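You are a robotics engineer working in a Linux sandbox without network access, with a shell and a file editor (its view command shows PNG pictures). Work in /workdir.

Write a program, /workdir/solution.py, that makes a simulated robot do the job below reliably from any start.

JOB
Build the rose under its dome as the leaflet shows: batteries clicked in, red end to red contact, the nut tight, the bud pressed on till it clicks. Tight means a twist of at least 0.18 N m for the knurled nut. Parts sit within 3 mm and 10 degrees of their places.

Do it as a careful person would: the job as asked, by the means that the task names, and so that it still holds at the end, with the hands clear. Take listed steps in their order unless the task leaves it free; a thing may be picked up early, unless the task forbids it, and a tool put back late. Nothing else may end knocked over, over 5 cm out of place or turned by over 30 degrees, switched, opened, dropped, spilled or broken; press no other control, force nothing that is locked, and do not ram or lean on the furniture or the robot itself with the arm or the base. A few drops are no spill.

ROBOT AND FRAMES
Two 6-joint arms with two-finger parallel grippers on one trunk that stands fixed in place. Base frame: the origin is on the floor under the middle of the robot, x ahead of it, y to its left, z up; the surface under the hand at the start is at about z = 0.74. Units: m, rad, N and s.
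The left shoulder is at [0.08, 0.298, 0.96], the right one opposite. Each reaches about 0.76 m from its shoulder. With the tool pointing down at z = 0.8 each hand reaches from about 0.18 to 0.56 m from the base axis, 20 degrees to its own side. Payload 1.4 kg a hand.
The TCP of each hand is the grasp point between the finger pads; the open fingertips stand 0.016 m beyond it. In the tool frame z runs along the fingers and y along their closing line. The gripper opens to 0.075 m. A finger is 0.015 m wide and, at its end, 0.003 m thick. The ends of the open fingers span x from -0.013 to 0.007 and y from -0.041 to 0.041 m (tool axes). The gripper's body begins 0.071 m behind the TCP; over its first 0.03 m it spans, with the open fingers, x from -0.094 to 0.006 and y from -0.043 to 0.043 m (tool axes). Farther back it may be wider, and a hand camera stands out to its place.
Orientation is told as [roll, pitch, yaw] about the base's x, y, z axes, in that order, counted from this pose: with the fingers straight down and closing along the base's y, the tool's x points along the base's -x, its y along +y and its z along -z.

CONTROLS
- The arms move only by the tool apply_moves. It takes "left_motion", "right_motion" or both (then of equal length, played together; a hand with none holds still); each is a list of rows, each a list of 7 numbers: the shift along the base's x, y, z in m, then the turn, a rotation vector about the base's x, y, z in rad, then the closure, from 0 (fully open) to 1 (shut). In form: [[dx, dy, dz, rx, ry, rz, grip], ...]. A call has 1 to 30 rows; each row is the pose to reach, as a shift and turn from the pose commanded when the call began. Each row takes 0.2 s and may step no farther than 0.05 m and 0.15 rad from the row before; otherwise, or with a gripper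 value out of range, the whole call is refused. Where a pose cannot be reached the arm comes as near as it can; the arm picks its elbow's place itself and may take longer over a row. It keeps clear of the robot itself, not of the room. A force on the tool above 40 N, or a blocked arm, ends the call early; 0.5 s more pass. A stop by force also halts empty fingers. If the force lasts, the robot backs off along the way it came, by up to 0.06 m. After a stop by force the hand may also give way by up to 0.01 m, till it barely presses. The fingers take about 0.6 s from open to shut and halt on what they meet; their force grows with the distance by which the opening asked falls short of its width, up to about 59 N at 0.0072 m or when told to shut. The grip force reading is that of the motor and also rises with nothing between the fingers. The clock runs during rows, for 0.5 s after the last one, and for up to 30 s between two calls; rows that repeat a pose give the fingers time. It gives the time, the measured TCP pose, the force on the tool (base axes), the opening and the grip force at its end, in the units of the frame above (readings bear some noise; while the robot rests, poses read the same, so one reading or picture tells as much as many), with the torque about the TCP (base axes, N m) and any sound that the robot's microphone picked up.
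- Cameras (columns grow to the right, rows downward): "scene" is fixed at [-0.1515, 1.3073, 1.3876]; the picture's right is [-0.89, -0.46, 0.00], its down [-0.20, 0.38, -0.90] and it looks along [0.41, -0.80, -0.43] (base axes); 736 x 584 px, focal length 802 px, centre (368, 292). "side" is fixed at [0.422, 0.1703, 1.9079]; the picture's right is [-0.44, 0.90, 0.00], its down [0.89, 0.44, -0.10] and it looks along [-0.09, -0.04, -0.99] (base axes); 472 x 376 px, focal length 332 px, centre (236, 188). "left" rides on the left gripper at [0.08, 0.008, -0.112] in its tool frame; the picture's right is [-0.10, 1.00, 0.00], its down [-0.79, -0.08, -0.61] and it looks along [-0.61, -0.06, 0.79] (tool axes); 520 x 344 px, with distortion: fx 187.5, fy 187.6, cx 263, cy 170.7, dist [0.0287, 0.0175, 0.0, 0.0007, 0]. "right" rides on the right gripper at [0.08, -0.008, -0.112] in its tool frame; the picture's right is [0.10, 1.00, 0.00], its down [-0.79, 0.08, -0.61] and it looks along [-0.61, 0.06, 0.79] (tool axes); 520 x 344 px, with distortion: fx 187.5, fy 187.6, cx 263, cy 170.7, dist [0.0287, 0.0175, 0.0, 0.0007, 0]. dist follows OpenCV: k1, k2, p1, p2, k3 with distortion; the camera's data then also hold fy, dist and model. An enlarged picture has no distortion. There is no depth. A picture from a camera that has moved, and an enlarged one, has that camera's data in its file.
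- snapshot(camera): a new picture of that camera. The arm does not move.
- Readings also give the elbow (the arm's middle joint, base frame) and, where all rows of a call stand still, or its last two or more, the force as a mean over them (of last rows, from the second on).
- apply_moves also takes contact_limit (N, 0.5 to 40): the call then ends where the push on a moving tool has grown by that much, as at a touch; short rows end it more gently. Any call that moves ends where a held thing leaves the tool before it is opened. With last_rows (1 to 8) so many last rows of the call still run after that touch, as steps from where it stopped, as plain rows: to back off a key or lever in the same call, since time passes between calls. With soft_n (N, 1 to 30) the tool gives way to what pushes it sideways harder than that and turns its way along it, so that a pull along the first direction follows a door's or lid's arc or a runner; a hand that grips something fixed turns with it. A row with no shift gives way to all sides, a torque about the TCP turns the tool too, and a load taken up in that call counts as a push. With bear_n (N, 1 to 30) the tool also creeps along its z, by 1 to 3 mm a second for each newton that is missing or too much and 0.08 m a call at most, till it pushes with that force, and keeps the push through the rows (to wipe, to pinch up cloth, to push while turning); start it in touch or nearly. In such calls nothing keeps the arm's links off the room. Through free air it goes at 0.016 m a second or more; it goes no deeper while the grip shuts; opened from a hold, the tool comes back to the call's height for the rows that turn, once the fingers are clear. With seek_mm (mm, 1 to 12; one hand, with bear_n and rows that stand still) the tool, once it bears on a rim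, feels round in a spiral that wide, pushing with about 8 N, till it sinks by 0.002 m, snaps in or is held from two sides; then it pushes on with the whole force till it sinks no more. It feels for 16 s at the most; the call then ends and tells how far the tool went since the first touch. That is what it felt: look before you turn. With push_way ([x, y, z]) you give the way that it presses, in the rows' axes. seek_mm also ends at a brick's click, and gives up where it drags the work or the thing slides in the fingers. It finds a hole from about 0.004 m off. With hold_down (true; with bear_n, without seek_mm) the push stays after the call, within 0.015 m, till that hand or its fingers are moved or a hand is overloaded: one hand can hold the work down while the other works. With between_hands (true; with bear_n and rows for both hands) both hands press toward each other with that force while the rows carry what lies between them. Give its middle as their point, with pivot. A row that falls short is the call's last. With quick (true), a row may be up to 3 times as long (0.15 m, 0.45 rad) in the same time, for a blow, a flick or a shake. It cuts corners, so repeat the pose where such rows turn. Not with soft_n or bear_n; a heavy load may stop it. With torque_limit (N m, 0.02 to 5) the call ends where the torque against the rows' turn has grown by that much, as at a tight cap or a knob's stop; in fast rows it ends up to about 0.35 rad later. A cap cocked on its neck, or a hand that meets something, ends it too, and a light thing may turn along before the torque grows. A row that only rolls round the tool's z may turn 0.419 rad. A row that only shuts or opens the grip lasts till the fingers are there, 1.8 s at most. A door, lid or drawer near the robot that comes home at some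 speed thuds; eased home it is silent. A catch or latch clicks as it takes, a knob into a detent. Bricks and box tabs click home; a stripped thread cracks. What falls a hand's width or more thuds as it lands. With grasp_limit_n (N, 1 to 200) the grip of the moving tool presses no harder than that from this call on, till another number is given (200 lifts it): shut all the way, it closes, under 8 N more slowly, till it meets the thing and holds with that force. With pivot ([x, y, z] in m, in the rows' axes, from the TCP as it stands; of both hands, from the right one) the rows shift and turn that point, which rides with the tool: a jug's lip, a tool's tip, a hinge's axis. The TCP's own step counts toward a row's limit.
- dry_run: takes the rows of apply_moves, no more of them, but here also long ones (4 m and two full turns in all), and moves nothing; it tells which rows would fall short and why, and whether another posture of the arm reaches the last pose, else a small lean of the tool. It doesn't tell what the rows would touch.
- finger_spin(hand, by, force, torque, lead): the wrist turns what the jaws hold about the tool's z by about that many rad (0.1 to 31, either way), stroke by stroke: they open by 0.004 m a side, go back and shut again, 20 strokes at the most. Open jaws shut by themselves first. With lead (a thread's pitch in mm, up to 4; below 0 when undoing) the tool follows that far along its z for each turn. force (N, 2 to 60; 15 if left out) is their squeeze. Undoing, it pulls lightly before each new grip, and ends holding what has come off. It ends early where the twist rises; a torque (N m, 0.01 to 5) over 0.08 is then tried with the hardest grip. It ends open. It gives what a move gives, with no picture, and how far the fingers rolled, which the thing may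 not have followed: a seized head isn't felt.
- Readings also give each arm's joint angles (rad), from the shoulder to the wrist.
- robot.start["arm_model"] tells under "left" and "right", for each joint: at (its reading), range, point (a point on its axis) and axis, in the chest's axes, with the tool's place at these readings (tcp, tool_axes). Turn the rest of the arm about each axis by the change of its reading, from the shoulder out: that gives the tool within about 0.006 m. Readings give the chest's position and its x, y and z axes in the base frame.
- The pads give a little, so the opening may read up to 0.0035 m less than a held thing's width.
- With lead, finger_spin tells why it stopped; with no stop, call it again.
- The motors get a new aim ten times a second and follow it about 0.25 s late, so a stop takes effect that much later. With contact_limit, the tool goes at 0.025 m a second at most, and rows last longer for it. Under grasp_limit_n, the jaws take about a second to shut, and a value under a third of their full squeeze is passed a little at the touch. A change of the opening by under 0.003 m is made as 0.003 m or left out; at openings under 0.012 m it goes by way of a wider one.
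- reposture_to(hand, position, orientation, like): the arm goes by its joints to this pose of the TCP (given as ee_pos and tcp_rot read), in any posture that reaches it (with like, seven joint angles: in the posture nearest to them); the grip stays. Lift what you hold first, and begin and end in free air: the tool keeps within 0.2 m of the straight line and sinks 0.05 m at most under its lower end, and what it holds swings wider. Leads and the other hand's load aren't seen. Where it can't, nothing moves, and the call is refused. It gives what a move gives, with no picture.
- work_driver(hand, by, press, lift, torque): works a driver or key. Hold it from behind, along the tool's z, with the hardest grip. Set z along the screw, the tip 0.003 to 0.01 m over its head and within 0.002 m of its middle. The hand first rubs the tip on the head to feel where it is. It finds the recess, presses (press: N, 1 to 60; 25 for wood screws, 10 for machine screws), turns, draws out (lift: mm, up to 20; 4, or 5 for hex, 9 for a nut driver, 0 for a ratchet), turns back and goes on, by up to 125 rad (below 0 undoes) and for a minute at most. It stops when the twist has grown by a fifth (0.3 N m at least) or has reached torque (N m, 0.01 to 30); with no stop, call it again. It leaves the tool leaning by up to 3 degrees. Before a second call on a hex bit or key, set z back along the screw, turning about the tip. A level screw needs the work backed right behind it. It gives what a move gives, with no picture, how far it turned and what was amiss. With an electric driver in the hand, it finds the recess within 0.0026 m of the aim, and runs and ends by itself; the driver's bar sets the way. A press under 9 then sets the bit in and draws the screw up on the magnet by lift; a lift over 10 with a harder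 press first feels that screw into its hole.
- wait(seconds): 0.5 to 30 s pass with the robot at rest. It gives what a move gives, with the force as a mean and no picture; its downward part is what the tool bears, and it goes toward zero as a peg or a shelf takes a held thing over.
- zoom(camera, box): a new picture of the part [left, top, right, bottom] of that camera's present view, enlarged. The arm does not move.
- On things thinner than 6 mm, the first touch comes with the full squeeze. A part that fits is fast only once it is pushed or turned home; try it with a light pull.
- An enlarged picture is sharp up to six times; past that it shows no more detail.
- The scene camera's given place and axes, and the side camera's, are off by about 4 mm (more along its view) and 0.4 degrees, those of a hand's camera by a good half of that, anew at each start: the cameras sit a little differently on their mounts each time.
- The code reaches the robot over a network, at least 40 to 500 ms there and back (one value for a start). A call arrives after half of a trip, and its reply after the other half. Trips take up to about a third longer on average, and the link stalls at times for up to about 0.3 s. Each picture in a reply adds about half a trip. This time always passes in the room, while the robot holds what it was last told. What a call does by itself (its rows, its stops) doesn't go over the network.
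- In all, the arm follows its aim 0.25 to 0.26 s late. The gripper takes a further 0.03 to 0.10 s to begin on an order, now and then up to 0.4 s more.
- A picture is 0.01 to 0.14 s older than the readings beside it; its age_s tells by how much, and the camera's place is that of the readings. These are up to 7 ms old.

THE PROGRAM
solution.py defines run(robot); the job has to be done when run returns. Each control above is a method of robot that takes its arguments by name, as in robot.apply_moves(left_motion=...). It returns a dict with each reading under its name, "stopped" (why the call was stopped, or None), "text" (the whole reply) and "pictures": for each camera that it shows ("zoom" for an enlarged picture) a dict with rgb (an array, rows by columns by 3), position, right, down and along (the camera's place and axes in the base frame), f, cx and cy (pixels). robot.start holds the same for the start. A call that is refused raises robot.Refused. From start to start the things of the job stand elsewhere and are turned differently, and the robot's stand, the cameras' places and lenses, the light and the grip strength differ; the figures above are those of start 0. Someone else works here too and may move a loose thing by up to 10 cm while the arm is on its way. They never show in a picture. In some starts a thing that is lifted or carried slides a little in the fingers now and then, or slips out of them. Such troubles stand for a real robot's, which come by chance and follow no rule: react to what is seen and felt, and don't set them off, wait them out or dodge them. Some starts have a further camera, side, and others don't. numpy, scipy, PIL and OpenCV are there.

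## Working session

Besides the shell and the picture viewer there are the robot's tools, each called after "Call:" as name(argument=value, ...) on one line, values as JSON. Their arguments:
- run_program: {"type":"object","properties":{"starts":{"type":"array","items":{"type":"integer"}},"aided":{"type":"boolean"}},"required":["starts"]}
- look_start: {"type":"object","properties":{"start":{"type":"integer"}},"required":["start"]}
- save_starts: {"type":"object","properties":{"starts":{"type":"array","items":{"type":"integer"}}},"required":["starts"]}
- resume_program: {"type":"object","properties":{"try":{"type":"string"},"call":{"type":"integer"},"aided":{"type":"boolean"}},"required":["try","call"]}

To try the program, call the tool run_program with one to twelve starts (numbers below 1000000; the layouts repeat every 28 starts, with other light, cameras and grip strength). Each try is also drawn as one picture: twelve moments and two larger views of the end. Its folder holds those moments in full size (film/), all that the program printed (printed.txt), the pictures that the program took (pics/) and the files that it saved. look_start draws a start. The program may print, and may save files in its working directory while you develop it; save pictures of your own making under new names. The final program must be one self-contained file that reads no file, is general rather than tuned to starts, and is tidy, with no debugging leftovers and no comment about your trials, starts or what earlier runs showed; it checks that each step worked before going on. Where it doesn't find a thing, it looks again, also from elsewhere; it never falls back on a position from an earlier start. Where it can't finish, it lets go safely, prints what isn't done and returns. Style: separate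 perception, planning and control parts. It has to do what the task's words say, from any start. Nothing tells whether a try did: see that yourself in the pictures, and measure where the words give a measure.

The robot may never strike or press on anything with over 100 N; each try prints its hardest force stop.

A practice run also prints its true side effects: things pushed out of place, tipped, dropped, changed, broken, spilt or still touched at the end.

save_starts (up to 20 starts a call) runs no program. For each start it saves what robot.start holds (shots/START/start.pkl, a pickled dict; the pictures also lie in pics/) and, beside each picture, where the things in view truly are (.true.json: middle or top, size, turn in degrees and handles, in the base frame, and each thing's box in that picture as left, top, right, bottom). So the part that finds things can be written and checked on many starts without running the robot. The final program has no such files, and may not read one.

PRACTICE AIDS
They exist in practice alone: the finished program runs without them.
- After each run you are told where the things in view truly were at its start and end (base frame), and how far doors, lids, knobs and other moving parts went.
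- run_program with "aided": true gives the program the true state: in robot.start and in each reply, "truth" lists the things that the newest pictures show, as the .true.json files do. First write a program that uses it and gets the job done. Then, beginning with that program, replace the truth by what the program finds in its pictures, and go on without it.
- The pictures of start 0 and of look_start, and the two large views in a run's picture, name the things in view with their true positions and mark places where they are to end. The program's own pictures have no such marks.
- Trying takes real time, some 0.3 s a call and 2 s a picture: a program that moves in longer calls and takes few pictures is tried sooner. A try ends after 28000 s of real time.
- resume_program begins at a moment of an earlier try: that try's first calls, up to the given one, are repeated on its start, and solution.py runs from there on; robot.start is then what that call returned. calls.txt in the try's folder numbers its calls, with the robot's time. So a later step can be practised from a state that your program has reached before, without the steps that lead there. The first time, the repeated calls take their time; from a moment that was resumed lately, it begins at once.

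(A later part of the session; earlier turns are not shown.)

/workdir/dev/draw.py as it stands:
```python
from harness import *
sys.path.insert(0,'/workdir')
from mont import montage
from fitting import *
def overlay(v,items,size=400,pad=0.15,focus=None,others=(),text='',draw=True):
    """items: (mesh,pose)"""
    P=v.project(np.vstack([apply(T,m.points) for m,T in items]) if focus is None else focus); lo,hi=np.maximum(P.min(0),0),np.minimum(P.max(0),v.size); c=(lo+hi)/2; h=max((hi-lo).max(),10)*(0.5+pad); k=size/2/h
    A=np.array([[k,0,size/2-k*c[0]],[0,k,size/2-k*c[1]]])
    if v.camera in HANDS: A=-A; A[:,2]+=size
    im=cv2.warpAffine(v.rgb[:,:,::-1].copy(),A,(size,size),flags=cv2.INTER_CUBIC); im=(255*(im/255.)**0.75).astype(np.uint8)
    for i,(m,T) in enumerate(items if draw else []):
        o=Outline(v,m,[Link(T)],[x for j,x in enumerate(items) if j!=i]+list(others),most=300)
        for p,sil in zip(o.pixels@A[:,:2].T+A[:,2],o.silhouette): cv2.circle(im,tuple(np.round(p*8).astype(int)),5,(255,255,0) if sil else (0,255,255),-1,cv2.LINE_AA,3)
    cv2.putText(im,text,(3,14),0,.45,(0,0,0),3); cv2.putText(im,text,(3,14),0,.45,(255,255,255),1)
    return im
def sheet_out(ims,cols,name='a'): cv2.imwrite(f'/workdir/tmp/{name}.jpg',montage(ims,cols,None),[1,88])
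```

```bash
cd /workdir; cat src/control.py src/scout.py; cat src/armmodel.py
```

```text
import re
from contextlib import suppress
import numpy as np
from scipy.spatial.transform import Rotation
from geometry import *
from kinematics import *
from armmodel import *
from robotshape import *

# ----------------------------------------------------------------------------
# Rows for the arms, with their errors and their friction made up for.
# ----------------------------------------------------------------------------
FRICTION, FRICTION_BY_LOAD = np.array([[3.6, 1.5, 6.0, 4.3, 4.8, 4.5], [0, 1.15, 0, 0, 8.0, 0]]) * 1e-3
SAG, SAG_BY_LOAD = np.array([[-0.4, 0.8, -2.5, 1.8, 0, 0], [0, -0.28, 0, 0, -3.0, 0]]) * 1e-3
ROW_SHIFT, ROW_TURN, ROW_JOINT = 0.044, 0.13, 0.25
MOST_ROWS = 30
LEANS = np.array([np.eye(4)] + [turn(axis, angle * DEG) for angle in (0.5, 1, 2, 3, 4.5, 6, 8)
                                for axis in [UP, -UP, *[(np.cos(way), np.sin(way), 0) for way in np.arange(12) * 30 * DEG]]])


def note(*words):  # dev
    pass  # dev


class Trouble(Exception):
    """A step did not go as planned."""


class Stance:
    """How an arm stands at rest: its readings, how far they lag the command, and its opening."""

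    def __init__(self, model, joints, lag, width):
        self.model, self.joints, self.lag, self.width = model, joints, lag, width

    @property
    def true_joints(self):
        return self.joints + self.model.joint_errors(self.joints, self.lag)

    @property
    def tool(self):
        return self.model.tool(self.joints, self.lag)


class Arm:
    """What is known of one arm and what it was last told."""

    def __init__(self, model, reply):
        self.model, self.hand, self.chain = model, model.hand, model.chain
        self.command, self.command_known = read_tool(reply, self.hand), False
        self.closure, self.weight = 0.0, 0.0
        self.read(reply)

    def read(self, reply):
        self.reading = list(reply[self.hand + "_joint angles"])
        joints = read_joints(reply, self.hand)
        lag = self.chain.solve(self.command) - joints
        self.command_known &= abs(lag).max() < 0.07
        self.stance = Stance(self.model, joints, np.nan_to_num(lag), reply[self.hand + "_width"])

    @property
    def pose(self):
        return self.stance.tool

    @property
    def joints(self):
        return self.stance.true_joints

    @property
    def width(self):
        return self.stance.width

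    def opening(self, width):
        """Sets the opening for the rows to come."""
        self.closure = float(np.clip(1 - width / FULL_OPENING, 0, 1))

    def lags(self, joints, push):
        """How far the joints lag while the tool pushes with this force, and how much more as they move."""
        weight = self.model.weight_torques(joints)
        pushing = self.chain.jacobian(joints)[:3].T @ (push + self.weight * UP)
        return SAG + SAG_BY_LOAD * weight + pushing / JOINT_STIFFNESS, FRICTION + FRICTION_BY_LOAD * abs(weight - pushing)

    def commands(self, path, pushes=None):
        """Poses to command so that the true joints pass these angles in turn, with the tool pushing so."""
        before, poses = self.joints, []
        standing, friction = self.lags(before, np.zeros(3))
        drag = np.clip((self.stance.lag - standing) / friction, -1, 1)
        for joints, push in zip(path, np.broadcast_to(0.0 if pushes is None else pushes, (len(path), 3))):
            drag = np.clip(drag + (joints - before) / 0.002, -1, 1)
            standing, friction = self.lags(joints, push)
            lag = standing + drag * friction
            readings = joints - self.model.joint_errors(joints - self.model.values[self.model.ZERO], lag)
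            poses.append(self.chain.forward(readings + lag))
            before = joints
        return poses

    def give(self, push):
        """How far the command has to lie beyond the tool for it to push so."""
        return np.linalg.norm(difference(self.commands([self.joints], push)[0], self.command)[:3])

    def paced(self, path, speed):
        """The joint angles for each row along a path from where the arm stands; speed 1 is the fastest."""
        corners = np.vstack([self.joints, path])
        parts = np.ceil(abs(np.diff(corners, axis=0)).max(1) / 0.03 + 1e-9).astype(int)
        dense = np.vstack([np.linspace(a, b, n, endpoint=False) for a, b, n in zip(corners, corners[1:], parts)]
                          + [corners[-1]])
        tools = self.chain.forward(dense)
        steps = np.max([np.linalg.norm(np.diff(tools[:, :3, 3], axis=0), axis=1) / ROW_SHIFT,
                        turn_angles(tools[1:], tools[:-1]) / ROW_TURN,
                        abs(np.diff(dense, axis=0)).max(1) / ROW_JOINT], 0)
        way = np.r_[0, np.cumsum(steps + 1e-9)] / speed
        shares = np.r_[0.5, np.ones(max(0, int(np.ceil(way[-1] - 1.5)))), 0.65, 0.3, 0.1]
        marks = np.cumsum(shares) / shares.sum() * way[-1]
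        return np.column_stack([np.interp(marks, way, angles) for angles in dense.T])

    def within_limits(self, poses):
        """These commands, with more put in where a row would be too long."""
        rows = [self.command]
        for goal in poses:
            step = difference(goal, rows[-1])
            parts = int(max(np.linalg.norm(step[:3]) / 0.049, np.linalg.norm(step[3:]) / 0.147)) + 1
            rows += [*between(rows[-1], goal, parts + 1)[1:-1], goal] if parts > 1 else [goal]
        return rows[1:]

    def eased(self, tool, pivot=FINGERTIP * UP):
        """The pose, leant about a point in its frame by as little as brings it within reach."""
        centre = pose(apply(tool, pivot))
        tools = centre @ LEANS @ inverse(centre) @ tool
        return tools[np.argmax(self.model.slack(self.model.solve(tools)) > 0.01)]

    def line(self, tools):
        """The joint angles on straight lines from where the tool is through these poses."""
        corners = [self.pose, *tools]
        path = self.model.solve(np.vstack([between(a, b, 9)[1:] for a, b in zip(corners, corners[1:])]))
        if self.model.slack(path).min() < -0.01:
            raise Trouble(f"the {self.hand} arm cannot reach there")
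        return path


class Rig:
    """The robot's controls; clicked tells whether a click has been heard since it was last cleared."""

    def __init__(self, robot, models):
        self.robot, self.reply = robot, robot.start
        self.arms = {hand: Arm(models[hand], robot.start) for hand in HANDS}
        self.clicked = False

    def call(self, name, **arguments):
        try:
            self.reply = getattr(self.robot, name)(**arguments)
        except self.robot.Refused as refusal:
            raise Trouble(str(refusal))
        self.clicked |= bool(re.search("snap|click", str(self.reply.get("heard"))))
        return self.reply

    def read(self, hands):
        for hand in hands:
            self.arms[hand].read(self.reply)

    def stances(self):
        return {hand: arm.stance for hand, arm in self.arms.items()}

    def play(self, poses, opening=None, **options):
        """Commands these poses for each hand, a row each; the fingers go to the opening once the hand is under way."""
        poses = {hand: self.arms[hand].within_limits(goals) for hand, goals in poses.items()}
        count = max(map(len, poses.values()))
        for first in range(0, count, MOST_ROWS):
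            motions, ends = {}, {}
            for hand, row_poses in poses.items():
                arm = self.arms[hand]
                rows = motions[hand + "_motion"] = []
                for row in range(first, min(count, first + MOST_ROWS)):
                    ends[hand] = row_poses[min(row, len(row_poses) - 1)]
                    if opening is not None and row == min(4, count // 2):
                        arm.opening(opening)
                    rows.append([*map(float, difference(ends[hand], arm.command)), arm.closure])
            stopped = self.call("apply_moves", **motions, **options)["stopped"]
            if stopped:
                for hand, arm in self.arms.items():
                    arm.command, arm.command_known = read_tool(self.reply, hand), False
                self.read(HANDS)
                raise Trouble(stopped)
            for hand in poses:
                self.arms[hand].command = ends[hand]
            self.read(poses)

    def regain(self, hand):
        """Makes the commanded pose known again; only in free air."""
        arm = self.arms[hand]
        if not arm.command_known:
            angles = Rotation.from_matrix(arm.command[:3, :3] @ TOOL_DOWN).as_euler("xyz")
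            before = arm.pose  # dev
            with suppress(Trouble):
                self.call("reposture_to", hand=hand, position=arm.command[:3, 3].tolist(), orientation=angles.tolist(),
                          like=arm.reading)
                arm.command_known = True
            self.read([hand])
            note("regain", hand, difference(arm.pose, before), arm.command_known)  # dev

    def follow(self, paths, speed=1.0, opening=None):
        """Moves the hands along paths of true joint angles."""
        self.play({hand: self.arms[hand].commands(self.arms[hand].paced(path, speed)) for hand, path in paths.items()}, opening)

    def glide(self, hand, *tools, speed=0.3):
        """Moves the tool in straight lines through these poses."""
        self.follow({hand: self.arms[hand].line(tools)}, speed)

    def trim(self, hand, goal, point, within):
        """Corrects the tool until this point in its frame lies where it would at the goal."""
        arm, aim = self.arms[hand], goal
        for _ in range(3):
            miss = apply(goal, point) - apply(arm.pose, point)
            if np.linalg.norm(miss * (1, 1, 0.5)) < within:
                return
            self.glide(hand, aim)
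            aim = shifted(aim, 0.6 * (apply(goal, point) - apply(arm.pose, point)))

    def press(self, hand, goal, force):
        """Goes to a pose, pushes there with this force and eases off; gives the tool's pose at the height of the push."""
        arm = self.arms[hand]
        joints, rows = arm.line([goal])[-1], int(np.linalg.norm(force) / 4) + 2
        ramp = np.r_[np.linspace(0, 1, rows + 1)[1:], 1][:, None] * force
        self.play({hand: arm.commands(np.r_[np.linspace(arm.joints, joints, rows + 1)[1:], [joints]], ramp)})
        pressed = arm.pose
        self.play({hand: arm.commands([arm.joints] * (rows // 2), np.linspace(force, 0 * force, rows // 2 + 1)[1:])})
        return pressed

    def wipe(self, hand, goal, force):
        """Presses down where the tool is, moves to the goal against the friction, and eases off."""
        arm = self.arms[hand]
        path = arm.paced(arm.line([goal]), 0.2)
        push = force * (0.4 * unit(goal[:3, 3] - arm.pose[:3, 3]) - UP)
        pushes = [*np.linspace(0 * UP, -force * UP, 3), *[push] * len(path), -force * UP, 0 * UP]
        self.play({hand: arm.commands([*[arm.joints] * 3, *path, *path[[-1, -1]]], np.array(pushes))})

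    def unload(self, hand):
        """Stops making up for the weight of what the hand has set down."""
        arm = self.arms[hand]
        if arm.weight:
            self.play({hand: arm.commands([arm.joints] * 2, [arm.weight / 2 * -UP, arm.weight * -UP])})
            arm.weight = 0.0

    def open_to(self, hand, width):
        self.play({hand: [self.arms[hand].command]}, width)

    def shut(self, hand, force=200):
        self.arms[hand].closure = 1.0
        self.play({hand: [self.arms[hand].command]}, grasp_limit_n=force)
import numpy as np
from geometry import *
from kinematics import *
from shapes import *
from spotting import *
from bench import *
from control import *
from sight import *
from skills import *
from survey import *

# ----------------------------------------------------------------------------
# Noticing that things have moved, and finding them again.
# ----------------------------------------------------------------------------
STRAY = 0.14


class Scout:
    def __init__(self, hands):
        self.hands, self.rig, self.bench, self.sight = hands, hands.rig, hands.bench, hands.sight
        self.cameras, self.shown = self.sight.cameras, {}

    def colour_shares(self, view, thing):
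        """How surely each point on a thing shows in its own colour; nan where it is hidden."""
        mesh = thing.kind.mesh
        points, faces = mesh.scatter(max(3 * MM, mesh.radius / 20))
        solid = mesh.colours[faces] != GLASS
        points, colours = apply(thing.pose, points[solid]), mesh.colours[faces[solid]]
        clear = view.shows(points) & ~meets(view, points, [other.shape for other in self.bench.things], 3 * MM)[0]
        shares = view.palette(view.sample(view.project(points)[None])[0])[np.arange(len(points)), colours]
        return np.where(clear, shares, np.nan)

    def moved_things(self):
        """The loose things that have lost their colour in a fixed camera's picture since they last showed in it."""
        view, moved = self.cameras.take("scene"), []
        for thing in self.bench.things:
            if thing.holder is None and thing.kind is not LEAFLET:
                shares = self.colour_shares(view, thing)
                place, before = self.shown.get(thing, (thing.middle, shares))
                if np.linalg.norm(place - thing.middle) > 4 * MM:
                    place, before = thing.middle, shares
                both = np.isfinite(shares + before)
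                if before[both].sum() > max(4, 0.2 * np.nansum(before)) and shares[both].sum() < 0.55 * before[both].sum():
                    note("moved", thing.kind.name, "%.1f %.1f" % (before[both].sum(), shares[both].sum()))  # dev
                    moved.append(thing)
                self.shown[thing] = place, np.where(np.isfinite(shares), shares, before)
        return moved

    def empty_hands(self):
        return [hand for hand in HANDS if not self.hands.load(hand)]

    def views_round(self, marks, points, count):
        """Pictures of these points from so many lookouts of each empty hand, and from the fixed cameras."""
        views = []
        for hand in self.empty_hands():
            self.hands.rise(hand)
            self.hands.park(hand)
        for hand in self.empty_hands():
            for _ in range(count):
                if self.hands.post(hand, marks, [view.pose[:3, 3] for view in views], -0.1):
                    views += filter(None, [self.cameras.enlarge(hand, points)])
            self.hands.park(hand)
        return views + list(filter(None, [self.cameras.enlarge(camera, points) for camera in self.cameras.fixed]))

    def views_of_bench(self, swing):
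        """The first round of pictures again, with the arms swung aside by this angle."""
        views = []
        for hand in self.empty_hands():
            for posture in SURVEY_POSTURES + swing * np.eye(6)[0]:
                if self.hands.travel(hand, posture):
                    views += self.cameras.beyond_fingers(hand)
            self.hands.park(hand)
        return views + [view for camera in self.cameras.fixed for view in self.cameras.tiles(camera, BENCH, 2.6)]

    def take_in(self, views, low, high):
        """Brings the bench up to date with what these views show of a stretch of it."""
        bench, bases = self.bench, self.bench.of(BASE)
        self.cameras.calibration.pin(views)
        before = list(bench.things)
        bench.drop_unseen(views, low, high)
        chart = Chart(views, low, high)
        bench.find_flat_things(chart)
        bench.find_tall_things(chart)
        bench.find_small_parts(chart)
        for thing in bench.of(BASE) + bench.of(CALYX):
            if thing not in before:
                thing.pose = spun_to_marks(thing.kind, thing.pose, best_views(views, thing.middle, thing.kind.mesh.radius, 8))
        for old in bases:
            for new in bench.of(BASE):
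                old.pose = new.pose
                bench.things.remove(new)
            bench.things.append(old)
        for thing in bench.things:  # dev
            if thing not in before:  # dev
                note("found", thing.kind.name, "%.2f" % thing.agreement, thing.middle, thing.kind.unrest(thing.pose) / DEG + 1)  # dev

    def views_of_base(self):
        base = self.bench.of(BASE)[0]
        return self.views_round(marks_on(base) + 0.02 * UP, np.vstack([box(base.middle, 0.09), base.middle + 0.14 * UP]), 3)

    def search_base(self, kind):
        if self.bench.lacks(kind) and self.bench.of(BASE) and kind is not DOME:
            middle, views = self.bench.of(BASE)[0].middle[:2], self.views_of_base()
            self.cameras.calibration.pin(views)
            self.bench.find_on_base(kind, Chart(views, middle - 0.09, middle + 0.09))
            for thing in self.bench.of(kind):  # dev
                note("on base?", thing.kind.name, "%.2f" % thing.agreement, thing.middle)  # dev

    def search(self, kind, spot=None):
        """Looks round a spot, on the base and over the whole bench until no thing of this kind is missing; tells whether none is."""
        if spot is not None:
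            spot = np.r_[spot[:2], TABLE_HEIGHT + 0.01]
            marks = spot + np.stack(np.meshgrid(*[np.linspace(-0.07, 0.07, 5)] * 2, [0]), -1).reshape(-1, 3)
            reach = STRAY + (kind.mesh.radius if kind in UPRIGHT else 0)
            points = np.vstack([box(spot, reach)[[0, 1, 3, 4]], spot + 2 * kind.mesh.middle])
            self.take_in(self.views_round(marks, points, 3), spot[:2] - reach, spot[:2] + reach)
        for swing in (0.0, 0.15):
            self.search_base(kind)
            if self.bench.lacks(kind):
                self.take_in(self.views_of_bench(swing), BENCH_LOW, BENCH_HIGH)
        return not self.bench.lacks(kind)

    def lies_elsewhere(self, thing):
        """Whether one more loose thing of a built-in part's kind turns up, and not in that part's place."""
        self.bench.things.remove(thing)
        try:
            self.search(thing.kind, thing.middle)
        finally:
            self.bench.things = [other for other in self.bench.things
                                 if other.kind is not thing.kind or np.linalg.norm(other.middle - thing.middle) > 4 * MM] + [thing]
        return len(self.bench.of(thing.kind)) > thing.kind.count
import numpy as np
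from geometry import *
from kinematics import *

# ----------------------------------------------------------------------------
# Where an arm truly is, given what its motors read.
# ----------------------------------------------------------------------------
JOINT_STIFFNESS = np.array([80.0, 80.0, 80.0, 10.0, 10.0, 10.0])
LINK_MASSES = np.array([1.47, 0.98, 0.47, 0.40, 0.70])
JOINT_SCATTER = np.array([1.1, 0.6, 0.6, 0.6, 0.8, 0.8]) * 1e-3


def camera_mount(side):
    axes = np.array([[-0.0973 * side, 0.9953, 0.0], [-0.7873, -0.077 * side, -0.6117]])
    return pose([0.0796, 0.0079 * side, -0.1115], frame(np.cross(*axes), axes[1]))


class ArmModel:
    """An arm with its errors: camera seat, joint zeros, flex, play and the seat of its foot."""

    SEAT, ZERO, FLEX, PLAY, LAG, FOOT = (slice(6 * i, 6 * i + 6) for i in range(6))
    USUAL = np.r_[np.zeros(12), [0, 0.8, 1.0, 5.0, 8.0, 0], [0, 0, 0, 1.5, 1.5, 0],
                  [-300, -60, -50, -50, -100, -130], np.zeros(6)] * 1e-3
    DOUBT = np.r_[[2.5, 2.5, 4, 4, 4, 4], [20, 20, 20, 35, 30, 30], [0.01, 0.4, 0.6, 2, 4, 0.01],
                  [0.01, 0.01, 0.01, 1.5, 1.5, 0.01], [100, 40, 30, 30, 60, 60], [15, 15, 15, 15, 15, 0.01]] * 1e-3

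    def __init__(self, hand):
        self.hand = hand
        self.chain = CHAINS[hand]
        self.mount = camera_mount(self.chain.side)
        self.values, self.expected, self.doubt = self.USUAL.copy(), self.USUAL.copy(), np.diag(self.DOUBT ** 2)

    @property
    def foot(self):
        shift = self.values[self.FOOT]
        return pose(self.chain.foot + shift[:3], rotation(shift[3:])) @ pose(-self.chain.foot)

    @property
    def camera_in_tool(self):
        seat = self.values[self.SEAT]
        return self.mount @ pose(seat[:3], rotation(seat[3:]))

    def weight_torques(self, joints):
        points, axes, tool = self.chain.links(joints)
        centres = np.vstack([(points[1:5] + points[2:6]) / 2, apply(tool, [-0.044, 0, -0.09])])
        arms = centres[None] - points[:, None]
        carried = np.arange(6)[:, None] <= np.arange(1, 6)[None]
        moments = np.cross(arms, -9.81 * UP) * (LINK_MASSES * carried)[..., None]
        return (moments.sum(1) * axes).sum(1)

    def terms(self, joints, lag):
        """Matrix that turns the zero, flex, play and lag values into joint errors."""
        torque = self.weight_torques(joints)
        lag = np.clip(lag, [-0.007, -0.06, -0.06, -0.06, -0.02, -0.02], [0.007, 0.06, 0.06, 0.06, 0.02, 0.02])
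        return np.hstack([np.eye(6), np.diag(torque), np.diag(np.tanh(torque / 0.03)), np.diag(lag)])

    def joint_errors(self, joints, lag):
        return self.terms(joints, lag) @ self.values[self.ZERO.start:self.LAG.stop]

    def tool(self, joints, lag):
        """True tool pose at these readings; lag is the command less the reading."""
        return self.foot @ self.chain.forward(joints + self.joint_errors(joints, lag))

    def solve(self, tools):
        """The true joint angles for these tool poses."""
        return self.chain.solve(inverse(self.foot) @ tools)

    def forward(self, joints):
        return self.foot @ self.chain.forward(joints)

    def slack(self, joints):
        """How far both the true angles and their readings stand from the joints' ends."""
        return np.minimum(self.chain.slack(joints), self.chain.slack(joints - self.values[self.ZERO]))

    def camera(self, joints, lag):
        """True camera pose, and how it changes with the model's values and with the joints."""
        terms = self.terms(joints, lag)
        true = joints + terms @ self.values[self.ZERO.start:self.LAG.stop]
        placed = self.chain.forward(true) @ self.camera_in_tool
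        by_joints = self.chain.jacobian(true, placed[:3, 3])
        by_foot = np.eye(6)
        by_foot[:3, 3:] = -skew(placed[:3, 3] - self.chain.foot)
        by_seat = np.kron(np.eye(2), placed[:3, :3])
        return self.foot @ placed, np.hstack([by_seat, by_joints @ terms, by_foot]), by_joints
```

```bash
cd /workdir; sed -n '/===== large ring/,$p' runs/033_start35/notes.txt | cut -c1-170 | head -150
```

```text
[807] ===== large ring t=1119
[808] PLAN small ring left 0.3 23.8 w 36.0 None
[811] before pick small ring 0.74 d[0.6 -0.3 -0.1 2deg] le/sc
[812] at grasp [0.1 1.1 0.7] elbow 2.15
[813] shut 35.7 16.3
[816] hold small ring 0.77 d[-0.8 0.2 0.6 0deg] le/sc
[816] seat 0.1 25.3 9.0
[820] aim small ring 0.83 d[0.4 0.1 -0.5 0deg] stem 0.77 d[-0.1 0.1 0.0 0deg] le/sc
[820] hover [-0.3 1. 32.9]
[822] lowered [0. 0. 0.] [ 0.2 0.8 21.4] [-0.7 0.5 10.7] 17.0
[823] down [-0.9 0.6 6.4] 9.0
[828] raw [ 0.4 0.5 -1.1]
[828] CHECK small ring 0.85 d[0.4 0.5 -1.1 1deg] stem 0.00 d[0.2 -0.0 -0.2 0deg] [ 0.4 0.5 -1.1] 0 le/sc/si
[828] ===== small ring t=1144
[829] PLAN bud left 4.4 26.3 w 15.5 None
[832] before pick bud 0.84 d[0.5 -0.4 -1.8 1deg] le/sc
[833] at grasp [-1.4 0.7 0.7] elbow 1.13
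[834] shut 15.3 54.8
[837] hold bud 0.77 d[-0.2 0.1 -2.3 1deg] le/sc
[841] PLAN bud left 4.1 21.8 w 17.0 None
[844] before pick bud 0.84 d[-3.1 0.9 -0.5 0deg] le/sc
[845] at grasp [-1.1 1.4 0.7] elbow 2.24
[846] shut 14.7 54.9
[849] hold bud 0.75 d[-0.0 0.2 0.9 2deg] le/sc
[849] seat 1.0 70.3 0.0
[853] aim bud 0.71 d[-0.7 -0.1 2.3 3deg] stem 0.00 d[-0.1 0.1 0.1 0deg] le/sc
[853] hover [-1.8 -0.5 24. ]
[858] lowered [0. 0. 0.] [0.7 0. 9.6] [-0.3 -0. 0.8] 5.0
[863] raw [0.2 0.1 0.9]
[863] CHECK bud 0.87 d[0.2 0.1 0.1 0deg] stem 0.00 d[0.0 0.4 0.1 1deg] [0.2 0.1 0. ] 0 le/sc/si
[863] poke left 0.1 31.0
[866] before press bud 0.87 d[0.1 0.1 -0.2 1deg] le/sc
[868] on top [0.1 0.0 0.5 0deg]
[873] raw [1.1 0.7 0.8]
[873] CHECK bud 0.86 d[0.8 0.5 0.1 3deg] stem 0.00 d[-0.3 -0.1 -0.1 3deg] [1.1 0.7 0. ] 3 le/sc
[873] TROUBLE it does not click
[874] regain left [-0.9 -3.3 1.8 0deg] True
[875] regain right [0.0 0.0 0.0 0deg] True
[878] raw [1.2 0.6 0.8]
[878] CHECK bud 0.86 d[0.1 -0.0 -0.0 0deg] stem 0.00 d[-0.0 -0.1 -0.0 1deg] [1.2 0.6 0. ] 3 le/sc
[878] poke left 0.1 31.0
[881] before press bud 0.86 d[-0.0 0.1 -0.0 0deg] le/sc
[883] on top [-0.4 0.2 0.0 0deg]
[885] snap 16 [508. 100.2 910.3] False 77.3
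[887] snap 21 [505.2 98.1 903.8] False 98.9
[891] raw [ 0.9 0.5 -0. ]
[891] CHECK bud 0.44 d[-0.2 -0.3 -0.8 6deg] stem 0.00 d[0.6 -2.5 -0.1 3deg] [ 0.9 0.5 -0. ] 7 le/sc
[894] regain left [-1.6 0.0 0.2 0deg] True
[906] raw [1.8 0.6 0.1]
[906] CHECK bud 0.10 d[0.7 -0.2 -0.6 4deg] stem 0.03 d[1.9 -0.9 -0.1 4deg] [1.8 0.6 0. ] 4 le/le/ri/ri/sc/si
[906] audit bud 0.10 354
[906] audit small ring 0.20 110
[906] audit large ring 0.74 95
[906] audit back petal 0.85 483
[906] audit left petal 0.82 457
[906] audit right petal 0.67 373
[906] audit front petal 0.75 420
[906] audit calyx 0.64 182
[906] audit right leaf 0.87 219
[906] audit left leaf 0.74 191
[906] audit front leaf 0.57 158
[906] audit stem 0.57 43
[906] audit nut 0.54 55
[906] audit cover 0.82 212
[906] audit back battery 0.00 0
[906] audit front battery 0.00 0
[906] TROUBLE it is not in its seat
[923] raw [ 1.7 1.7 -1.5]
[923] CHECK bud 0.12 d[-1.1 -0.9 -0.7 7deg] stem 0.08 d[2.2 -1.2 -0.8 3deg] [ 1.7 1.7 -1.5] 8 le/le/le/ri/ri/ri/sc/si
[939] refit bud 0.14
[939] refit base 0.56
[1040] refit tray 0.73
[1040] refit near board 0.76
[1040] refit far board 0.85
[1040] refit cradle 0.74
[1040] refit dome 0.62
[1040] refit base 0.74
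[1040] [0.724 0.344] [('bud', 0.44), ('bud', 0.43), ('bud', 0.42), ('bud', 0.42), ('bud', 0.41)]
[1040] [0.7221 0.3437] [('bud', 0.44), ('bud', 0.41), ('bud', 0.41), ('bud', 0.4), ('bud', 0.4)]
[1040] found bud 0.44 [722.3 347.6 762. ] 22.2
[1040] PLAN bud left 2.4 44.0 w 17.0 None
[1043] before pick bud 0.43 d[-2.5 -2.4 1.2 8deg] le/sc
[1043] PLAN bud left 2.4 47.2 w 17.0 None
[1046] before pick bud 0.48 d[-2.5 1.2 -0.2 4deg] le/sc
[1047] at grasp [-0.7 2.8 1.6] elbow 0.51
[1049] at grasp [-0.7 0.6 -0.5] elbow 0.47
[1050] shut 0.0 42.8
[1052] TROUBLE the fingers missed the bud
[1053] PLAN bud left 0.3 53.8 w 17.1 makeshift None
[1056] before pick bud 0.44 d[2.2 -0.3 -0.9 16deg] le/sc
[1056] PLAN bud left 0.3 46.7 w 17.4 makeshift None
[1059] before pick bud 0.49 d[-0.5 0.3 -2.3 7deg] le/si
[1060] at grasp [ 6.3 5.1 13.8] elbow 0.81
[1062] TROUBLE something is in the way of the left hand
[1063] PLAN bud left 4.9 54.0 w 17.0 None
[1066] before pick bud 0.43 d[-1.3 0.3 -2.0 10deg] le/sc
[1066] PLAN bud left 2.9 48.0 w 17.0 None
[1069] before pick bud 0.48 d[-0.9 1.4 0.5 5deg] le/sc
[1070] at grasp [1.6 1. 4.7] elbow 0.62
[1072] at grasp [-1. -0.7 -1.8] elbow 0.61
[1073] shut 0.0 42.4
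[1075] TROUBLE the fingers missed the bud
[1076] PLAN bud left 4.0 45.8 w 17.0 None
[1079] before pick bud 0.47 d[3.4 -0.6 -0.1 0deg] le/sc
[1079] PLAN bud left 4.5 56.1 w 17.0 None
[1082] before pick bud 0.43 d[2.4 -0.7 -0.9 1deg] le/si
[1083] at grasp [3.2 5. 9.4] elbow 0.62
[1085] TROUBLE something is in the way of the left hand
[1086] PLAN bud left 0.3 51.8 w 17.2 makeshift None
[1089] before pick bud 0.47 d[-2.8 0.2 -1.4 11deg] le/sc
[1090] at grasp [ 3.7 -0.7 8.7] elbow 0.72
[1092] TROUBLE something is in the way of the left hand
```

```bash
cd /workdir; cat src/grasps.py; cat dev/devjob.py; cat dev/harness.py
```

```text
from functools import lru_cache
import itertools
import cv2
import numpy as np
from geometry import *
from shapes import *
from robotshape import *
from collision import *

# ----------------------------------------------------------------------------
# Ways to hold each kind of part.
# ----------------------------------------------------------------------------
STANDOFF = 0.045
TIP = np.array([0.9 * MM, 0, FINGERTIP])


def backed(tools, distance):
    """Tool poses drawn back along their fingers."""
    return tools @ pose(-distance * UP)


class Grasp:
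    """A tool pose in the part's frame; settled is where it is once the part has swivelled into line with the pads."""

    def __init__(self, kind, transform, width, cost=0.0, settled=None, gaps=(7, 4.5, 2.8), places=True, passes=False):
        self.kind, self.pose, self.width, self.cost = kind, transform, width, cost
        self.settled = transform if settled is None else settled
        self.places, self.passes = places, passes
        self.openings = [min(width + 2 * gap * MM, FULL_OPENING) for gap in gaps]

    @lru_cache(4096)
    def fits(self, opening):
        """Whether the fingers get round the part at this opening, and shut on it where they should."""
        if not opening:
            return True
        part = own_surface(self.kind)
        coming = moved(np.array([backed(self.pose, back) for back in (0, 0.01, 0.025)]), hand_balls(round(opening, 3)))
        shut = moved(self.settled, hand_balls(round(self.width + 3 * MM, 3)))
        return part.room(coming, 2 * MM).min() > 1.5 * MM and part.room(shut, 2 * MM) > 0.6 * MM


@lru_cache
def own_surface(kind):
    return Obstacles([surface(kind.mesh, np.eye(4))])


def pinch(centre, closing, approach, depth):
    """The tool pose with the fingertips this many millimetres beyond a point."""
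    return pose(np.asarray(centre) * MM, frame(approach, closing)) @ at(0.45 * depth - 0.9, 0, depth - FINGERTIP / MM)


def on_pad(across, along):
    """Whether places, counted from the middle of a finger's end, lie on its face."""
    return (across < 5.3 * MM) & (across > 0.9 * along - 5.3 * MM) & (along <= 0)


def squared_up(kind, tool):
    """The tool pose near this one at which the fingers shut furthest on a thin part, and the width between them."""
    slopes = np.stack(np.meshgrid(*[np.linspace(-0.4, 0.4, 33)] * 2), -1).reshape(-1, 2)
    for _ in range(2):
        points = apply(inverse(tool), kind.mesh.scatter(MM)[0]) - TIP
        points = points[on_pad(points[:, 0], points[:, 2])]
        middle = points.mean(0)
        sides = points[:, 1] - slopes @ (points - middle)[:, [0, 2]].T
        highs, lows = (sides + 0.05 * points[:, 2]).max(1), (sides - 0.05 * points[:, 2]).min(1)
        best = (highs - lows).argmin()
        centre = TIP + (middle[0], (highs + lows)[best] / 2, middle[2])
        tool = tool @ pose(centre, rotation([-slopes[best, 1], 0, slopes[best, 0]])) @ pose(-centre * (1, 0, 1))
    return tool, (highs - lows)[best]


def across_axis(kind, width, spots, tilts, yaws=(0,), **options):
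    """Pinches across the part's axis; spots are (height, depth) in order of merit, tilt 0 comes from the top."""
    return [Grasp(kind, at(yaw=yaw) @ at(z=height, pitch=tilt) @ pinch((0, 0, 0), Y_AXIS, -UP, depth), width * MM,
                  0.15 * rank, **options)
            for (rank, (height, depth)), tilt, yaw in itertools.product(enumerate(spots), tilts, yaws)]


def tab_pinches():
    """A petal is light and swivels into line when its tab is pinched askew."""
    grasps = []
    for straight in across_axis(PETAL, 4, [(-6, 4), (-6, 2.2)], range(-180, 180, 15), (0, 180)):
        for twist, roll in itertools.product(range(-30, 31, 15), (-18, 0, 18)):
            askew = at(z=13) @ at(yaw=twist, roll=roll) @ at(z=-13)
            grasps.append(Grasp(PETAL, straight.pose @ askew, 4 * MM, straight.cost + (twist / 35) ** 2 + (roll / 25) ** 2,
                                straight.pose, (8, 5.5, 3.5), places=False))
    return grasps


def edge_pinches():
    """Across a petal's whole width."""
    edge = petal_wall(0.7, 1.0)
    straight = [Grasp(PETAL, at(edge[0], 0, edge[2]) @ at(yaw=yaw, pitch=tilt) @ pinch((0, 0, 0), Y_AXIS, -UP, depth),
                      44 * MM, 1.2 + 0.2 * (depth < 4), places=False)
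                for yaw in (0, 180) for tilt in range(-180, 180, 15) for depth in (5, 2.5)]
    return straight


def wall_pinches():
    grasps = []
    for up, across, slant, side in itertools.product((0.75, 0.86), (0, -0.35, 0.35, -0.65, 0.65), range(-80, 81, 20), (1, -1)):
        centre, higher, beside = petal_wall(np.array([0, 0.01, 0]) + up, np.array([0, 0, 0.01]) + across)
        normal = unit(np.cross(beside - centre, higher - centre))
        approach = rotation(normal * slant * DEG) @ (np.cross(normal, np.cross(normal, UP)))
        tool, width = squared_up(PETAL, pinch(centre, side * normal, approach, 4))
        if width < 4.5 * MM:
            grasps.append(Grasp(PETAL, tool, width + 0.5 * MM, 100 * width + 0.3 * (slant / 80) ** 2, gaps=(6, 4), passes=True))
    return grasps


def blade_pinches():
    slope = at(35, 0, 20, pitch=-10)
    pinches = [squared_up(LEAF, slope @ at(yaw=yaw) @ pinch((0, 0, 0), side * UP, -X_AXIS, 3))
               for yaw in range(-100, 101, 20) for side in (1, -1)]
    return [Grasp(LEAF, tool, width + 0.5 * MM, 0.5 + 100 * width, passes=True) for tool, width in pinches]


def pokes(kind):
    """The fingertips' lower edges set on a part's top, which is the origin; they stand astride the bud's point."""
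    width, depth, most = (11, 3, 40) if kind is BUD else (0, 0, 70)
    return [Grasp(kind, at(z=-depth, pitch=tilt) @ pinch((0, 0, 0), Y_AXIS, -UP, 0) @ at(np.clip(tilt / 8, -4, 4)), width * MM)
            for tilt in range(-most, most + 1, 10)]


@lru_cache
def grasps_of(kind):
    every, upper = range(-180, 180, 15), range(-120, 121, 12)
    sideways = [tilt * side for tilt in range(30, 151, 12) for side in (1, -1)]
    return {
        BATTERY: lambda: across_axis(kind, 14, [(0, 4.5), (0, 3.2), (0, 2)], sideways),
        COVER: lambda: across_axis(kind, 32, [(10.5, 5), (12, 5), (14, 5)], range(-60, 61, 10)),
        NUT: lambda: across_axis(kind, 31, [(6.5, 5), (8, 5), (9.5, 5), (10, 4)], every),
        STEM: lambda: across_axis(kind, 6, [(70, 9), (90, 8), (70, 3)], upper),
        LEAF: lambda: blade_pinches() + across_axis(kind, 14, [(7, 4.5), (10, 4.5), (12.5, 4)], every,
                                                    [yaw + side for yaw in range(-45, 46, 15) for side in (0, 180)]),
        CALYX: lambda: across_axis(kind, 39, [(14, 6), (17, 5)], every, range(0, 90, 15)),
        PETAL: lambda: tab_pinches() + edge_pinches() + wall_pinches(),
        LARGE_RING: lambda: across_axis(kind, 53, [(33, 5.5), (34.5, 4)], upper, gaps=(7, 4.5)),
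        SMALL_RING: lambda: across_axis(kind, 36, [(29.5, 4)], upper, gaps=(7, 4.5)),
        BUD: lambda: (across_axis(kind, 17, [(25.5, 4), (26.5, 4)], upper, passes=True)
                      + across_axis(kind, 15.5, [(10, 4), (8, 4), (7, 2.5)], sideways, places=False)),
        DOME: lambda: across_axis(kind, 23.6, [(175, 9)], range(-90, 91, 10), gaps=(10, 7)),
    }[kind]()


# ----------------------------------------------------------------------------
# Makeshift holds on a part that lies badly, for the attitudes that the arm can take there.
# ----------------------------------------------------------------------------
CELL = 1.25 * MM
DISCS = [cv2.getStructuringElement(cv2.MORPH_ELLIPSE, (size, size)) for size in (5, 9)]
PAD = np.uint8(on_pad(*np.meshgrid(np.arange(-21, 5) * CELL, np.arange(-18, 1) * CELL)))


def tips_drop(matrix, width):
    """How far the lowest corner of the fingers' ends lies under the point between them."""
    return 5.3 * MM * abs(matrix[2, 0]) + (width / 2 + 2.4 * MM) * abs(matrix[2, 1])


def snatches(kind, part, matrices):
    """Pinches at the places where the width between the fingers changes least with an error in their place."""
    middle, grasps = apply(part, kind.mesh.middle), []
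    points = apply(part, kind.mesh.scatter(max(1.1 * MM, kind.mesh.radius / 35))[0]) - middle
    half = int(kind.mesh.radius / CELL) + 10
    across, along = np.meshgrid(*[np.arange(-half, half + 1) * CELL] * 2)
    for matrix in matrices:
        local = points @ matrix
        cells = tuple(np.round(local[:, [2, 0]].T / CELL).astype(int) + half)
        sides = np.full((2, *across.shape), -1, np.float32)
        for side, way in zip(sides, (1, -1)):
            np.maximum.at(side, cells, np.float32(way * local[:, 1]))
            side[:] = cv2.dilate(side, PAD, anchor=(21, 18))
        width, tips = sides.sum(0), np.stack([across, (sides[0] - sides[1]) / 2, along], -1)
        near_loss, far_loss = (width - cv2.erode(width, disc) for disc in DISCS)
        cost = (0.4 * near_loss + 0.15 * np.minimum(far_loss, 6 * MM)) / MM + 12 * np.hypot(across, along)
        lowest_corner = tips @ matrix[2] - tips_drop(matrix, width + 6 * MM)
        cost[(width < 0) | (width > 0.062) | (near_loss > 1.6 * MM) | (lowest_corner < points[:, 2].min() + 1.2 * MM)] = np.inf
        for _ in range(4):
            cell = np.unravel_index(cost.argmin(), cost.shape)
            pinched = local[on_pad(*(local - tips[cell] - (0, 0, CELL / 2))[:, [0, 2]].T)]
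            if cost[cell] == np.inf or not len(pinched):
                break
            touches = [pinched[way * pinched[:, 1] > (way * pinched[:, 1]).max() - 0.5 * MM].mean(0) for way in (1, -1)]
            slant = (np.linalg.norm((touches[0] - touches[1])[[0, 2]]) - 2 * MM) / (width[cell] + 4 * MM)
            if slant < 0.55:
                tool = pose(middle + matrix @ (tips[cell] - TIP), matrix)
                grasps.append(Grasp(kind, inverse(part) @ tool, max(float(width[cell]), 2 * MM),
                                    cost[cell] + 5 * max(0, slant) ** 2, places=False))
            cost[np.hypot(across - across[cell], along - along[cell]) < 7 * MM] = np.inf
    return grasps


def holds_down(kind, part, matrices):
    """The shut fingertips set on the low, open places of a flat part."""
    points, grasps = apply(part, kind.mesh.scatter(4 * MM)[0]), []
    outline = cv2.convexHull(np.float32(points[:, :2]))
    depths = np.array([cv2.pointPolygonTest(outline, np.float32(point[:2]), True) for point in points])
    spots = np.flatnonzero((depths > 7 * MM) & (points[:, 2] < points[:, 2].min() + 6 * MM))
    for matrix, spot in zip(matrices, itertools.cycle(spots)):
        tool = inverse(part) @ pose(points[spot] + (tips_drop(matrix, 0) + MM) * UP - matrix @ TIP, matrix)
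        if own_surface(kind).room(moved(shifted(tool, 3 * MM * part[2, :3]), hand_balls(0.0))) > 0.5 * MM:
            grasps.append(Grasp(kind, tool, 0.0, 100 * (depths.max() - depths[spot]), gaps=(0,)))
    return grasps
"""dev: notes with overlays, checkpoints"""
from draw import *
import job
from job import *
STATE={'rig':None,'n':0,'dir':'.'}
os.makedirs('looks',exist_ok=True) if os.getcwd().startswith('/workdir/runs') else None
def fmt(x):
    if isinstance(x,np.ndarray) and x.shape==(6,): return dfmt(x)
    if isinstance(x,np.ndarray): return str((x*1e3).round(1))
    if isinstance(x,(float,np.floating)): return '%.1f'%(x*1e3) if abs(x)<.3 else '%.1f'%x
    return str(x)
def dfmt(d): return '[%.1f %.1f %.1f %.0fdeg]'%(*d[:3]*1e3,np.linalg.norm(d[3:])/DEG)
def show(look,title):
    ims=[]
    for v in {s[0]:0 for s in look.fit.sightings}:
        out=[o for o in look.fit.outlines if o.view is v]; k=480/v.size[0]
        im=cv2.resize(v.rgb[:,:,::-1],None,fx=k,fy=k,interpolation=cv2.INTER_AREA); im=(255*(im/255.)**0.7).astype(np.uint8)
        for o in out:
            for p,m in zip(v.pixels(apply(o.placement(),o.points))[::2],o.matched[::2]): cv2.circle(im,tuple(np.round(((p+.5)*k-.5)*8).astype(int)),5,(255,255,0) if m>.5 else (255,0,255),-1,cv2.LINE_AA,3)
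        im=np.ascontiguousarray(im[::-1,::-1] if v.camera in HANDS else im[30:-30]); cv2.putText(im,title,(3,14),0,.45,(0,0,0),3); cv2.putText(im,title,(3,14),0,.45,(255,255,255),1); ims.append(im)
    for i,im in enumerate(ims): cv2.imwrite(f"{STATE['dir']}/looks/{STATE['rig'].robot.n:04d}_{STATE['n']:03d}_{i}.jpg",im)
    STATE['n']+=1
def note(*words):
    rig=STATE['rig']; out=[]; look=None
    if rig is None: return
    for w in words:
        if isinstance(w,Look): look=w
        elif isinstance(w,Thing) and look: L=look.links[w]; out.append(f'{w.kind.name} {look.agreement(w):.2f} d{dfmt(difference(L.pose@pose(w.kind.mesh.middle),L.expected@pose(w.kind.mesh.middle)))}')
        else: out.append(fmt(w))
    if look: out.append('/'.join(v.camera[:2] for v in {s[0]:0 for s in look.fit.sightings}))
    if look: show(look,f'{rig.robot.n} '+' '.join(o.split(' d[')[0] for o in out))
    line=f"[{rig.robot.n}] "+' '.join(out)
    with open(STATE['dir']+'/notes.txt','a') as f: f.write(' '.join(line.split())+'\n')
def save(obj,rig,name):
    robot=rig.robot; rig.robot=None; pickle.dump(obj,open(f"{STATE['dir']}/ck_{robot.n:04d}_{name}.pkl",'wb')); rig.robot=robot
def checkpoint(J,step):
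    note('=====',step.name,'t=%.0f'%getattr(J.rig.robot,'t',0)); save(J,J.rig,step.name.replace(' ',''))
import bench as B
Rig.clicked=False
B.print=lambda *a:note(*[str(x) for x in a]) if STATE['rig'] else None
for m in list(sys.modules.values()):
    if '/workdir/src' in str(getattr(m,'__file__','')): m.note=note; m.checkpoint=checkpoint
def restore(run,call): return pickle.load(open(glob.glob(f'{path_of(run)}/ck_{call:04d}_*')[0],'rb'))
def begin(robot):
    J=Job(Recorder(robot)); STATE['rig']=J.rig; save(J,J.rig,'start'); return J
def resume(robot,run,call):
    J=restore(run,call); J.rig.robot=Recorder(robot,call); STATE['rig']=J.rig; return J
def offline():
    os.makedirs('/workdir/tmp/off/looks',exist_ok=True); STATE['dir']='/workdir/tmp/off'; open('/workdir/tmp/off/notes.txt','w')
    for f in glob.glob('/workdir/tmp/off/looks/*')+glob.glob('/workdir/tmp/off/ck*'): os.remove(f)
def again(run,call):
    """offline: the state at a checkpoint, with the recorded replies to come"""
    J=restore(run,call); J.rig.robot=Replay(run,call); STATE['rig']=J.rig; offline(); return J
"""dev: record and replay"""
import sys; sys.path.insert(0,'/workdir/src')
import pickle,time,os,glob,cv2,traceback
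import numpy as np
np.set_printoptions(precision=4,suppress=True,linewidth=200)
import copyreg,shapes,colours
copyreg.pickle(shapes.Kind,lambda k:k.name.upper().replace(' ','_'))
copyreg.pickle(colours.Palette,lambda p:(colours.Palette,(p.tint,)))
def strip(r): return {k:({c:{a:b for a,b in p.items() if a!='rgb'} for c,p in v.items()} if k=='pictures' else v) for k,v in r.items()}
class Recorder:
    def __init__(s,robot,first=0):
        s.r=robot; s.start=robot.start; s.Refused=robot.Refused; s.n=first; s.t=0; s.f=open('replies.pkl','wb'); pickle.dump((first,'start',{},strip(robot.start)),s.f)
    def __getattr__(s,name):
        if name.startswith('__'): raise AttributeError(name)
        def call(**kw):
            try: r=getattr(s.r,name)(**kw)
            except s.Refused as e:
                s.n+=1; pickle.dump((s.n,name,kw,{'refused':str(e)}),s.f); s.f.flush(); raise
            s.n+=1; s.t=r.get('t',s.t); pickle.dump((s.n,name,kw,strip(r)),s.f); s.f.flush(); return r
        return call
def records(run):
    out=[]
    with open(f'{run}/replies.pkl','rb') as f:
        while True:
            try: out.append(pickle.load(f))
            except EOFError: return out
def path_of(run): return run if run.startswith('/') else sorted(glob.glob(f'/workdir/runs/{run}*'))[-1]
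def picture_files(run,log):
    calls=[n for n,name,kw,r in log[1:] if r.get('pictures')]
    files=sorted((f for f in glob.glob(run+'/pics/*.png') if not os.path.basename(f).startswith('000_')),key=lambda f:int(os.path.basename(f).split('_')[0]))
    if len(files)!=len(calls): print('pictures',len(files),'calls',len(calls))
    return dict(zip(calls[::-1],files[::-1]))
class End(BaseException): pass
class Replay:
    class Refused(Exception): pass
    def __init__(s,run,after=None):
        s.t=0; s.run=path_of(run); s.log=records(s.run); s.files=picture_files(s.run,s.log); s.i=0 if after is None else after-s.log[0][0]; s.n=s.log[s.i][0]; s.start=s.full(s.log[s.i]); s.base=s.log[0][0]
    def full(s,rec):
        n,name,kw,r=rec
        for c,p in (r.get('pictures') or {}).items():
            f=s.files.get(n,f'{s.run}/pics/000_{c}.png')
            if os.path.exists(f): r={**r,'pictures':{**r['pictures'],c:{**p,'rgb':cv2.imread(f)[:,:,::-1].copy()}}}
        return r
    def __getattr__(s,name):
        if name.startswith('__'): raise AttributeError(name)
        def call(**kw):
            s.i+=1
            if s.i>=len(s.log): raise End('end of record')
            rec=s.log[s.i]; s.n=rec[0]
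            if rec[1]!=name or rec[2].get('camera')!=kw.get('camera'): raise End(f'call {rec[0]}: recorded {rec[1]} {rec[2].get("camera")}, asked {name} {kw.get("camera")}')
            if 'refused' in rec[3]: raise s.Refused(rec[3]['refused'])
            return s.full(rec)
        return call
```

```bash
cd /workdir; export OMP_NUM_THREADS=1; cat dev/looks.py; cat dev/calls.py; cd dev; python3 looks.py 033_start35 853 891 4; python3 calls.py 033_start35 866 890; ls ../runs/033_start35 | head -50
```

```text
"""looks.py RUN first last [cols]"""
from draw import *
r=path_of(sys.argv[1]); a,b=int(sys.argv[2]),int(sys.argv[3]); F=[f for f in sorted(glob.glob(r+'/looks/*.jpg')) if a<=int(os.path.basename(f)[:4])<=b]
print(len(F)); cv2.imwrite('/workdir/tmp/a.jpg',montage(F[:24],int(sys.argv[4]) if len(sys.argv)>4 else 4,None),[1,85])
from harness import *
run,a,b=sys.argv[1],int(sys.argv[2]),int(sys.argv[3])
for n,name,kw,r in records(path_of(run)):
    if a<=n<=b and name=='apply_moves' and 'refused' not in r:
        h='left' if 'left_motion' in kw else 'right'
        print(n,h[0],len(kw[h+'_motion']),'t%.0f'%r['t'],np.round(np.array(kw[h+'_motion'][-1][:3])*1e3).astype(int),np.round(np.array(r[h+'_ee_pos'])*1e3,1),'F',r[h+'_force'],'w%.1f'%(1e3*r[h+'_width']),r.get('heard') or '',(r['stopped'] or '')[:60])
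15
867 l 5 t1203 [ -1   0 -19] [518.8  86.4 938.7] F [4.0, -2.7, 0.3] w10.8  
868 l 4 t1205 [  0   0 -10] [518.9  86.2 929.6] F [3.9, -2.6, 1.0] w10.8  
869 l 7 t1207 [-50  20 -77] [508.6  88.5 918.8] F [-0.4, 0.6, 0.5] w10.8  stopped in row 7 (left hand): the force on the tool passed i
870 l 1 t1208 [0 0 0] [508.9  88.8 918.6] F [1.7, -1.5, 0.9] w19.8  
871 l 5 t1210 [-13  -1  37] [495.4  91.4 945.2] F [0.4, 0.7, -0.7] w19.8  
879 l 4 t1214 [31  4 -4] [524.6  88.9 954.4] F [-2.1, 1.1, -0.9] w10.8  
882 l 4 t1216 [-3 -2 -8] [522.9  88.7 936.8] F [5.1, -2.9, 0.2] w10.8  
883 l 4 t1218 [ 0  0 -8] [523.2  87.8 930. ] F [2.3, -1.4, 0.6] w10.8  
884 l 7 t1220 [-51  19 -78] [505.6  92.3 909.6] F [1.0, -1.4, 12.6] w10.2  
885 l 3 t1221 [ 32 -15  49] [507.3  91.  912.3] F [-2.6, 1.0, 2.7] w10.5  
886 l 8 t1223 [-52  24 -84] [502.7  91.1 902.8] F [-0.8, 0.3, 22.2] w10.5  
887 l 3 t1224 [ 50 -25  78] [505.8  89.8 909.8] F [-0.9, -0.2, 5.1] w10.5  
888 l 1 t1225 [0 0 0] [506.9  89.5 910.4] F [3.5, -1.3, 4.1] w17.7  
889 l 5 t1227 [-9 -5 49] [492.9  89.1 937.8] F [0.8, -1.3, -0.9] w17.7  
calls.txt
ck_0103_start.pkl
ck_0161_frontbattery.pkl
ck_0228_backbattery.pkl
ck_0252_cover.pkl
ck_0370_nut.pkl
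ck_0400_stem.pkl
ck_0426_frontleaf.pkl
ck_0473_leftleaf.pkl
ck_0532_rightleaf.pkl
ck_0561_calyx.pkl
ck_0606_frontpetal.pkl
ck_0681_rightpetal.pkl
ck_0718_leftpetal.pkl
ck_0785_backpetal.pkl
ck_0807_largering.pkl
ck_0828_smallring.pkl
film
film.png
looks
notes.txt
pics
printed.txt
replies.pkl
solution.py
```

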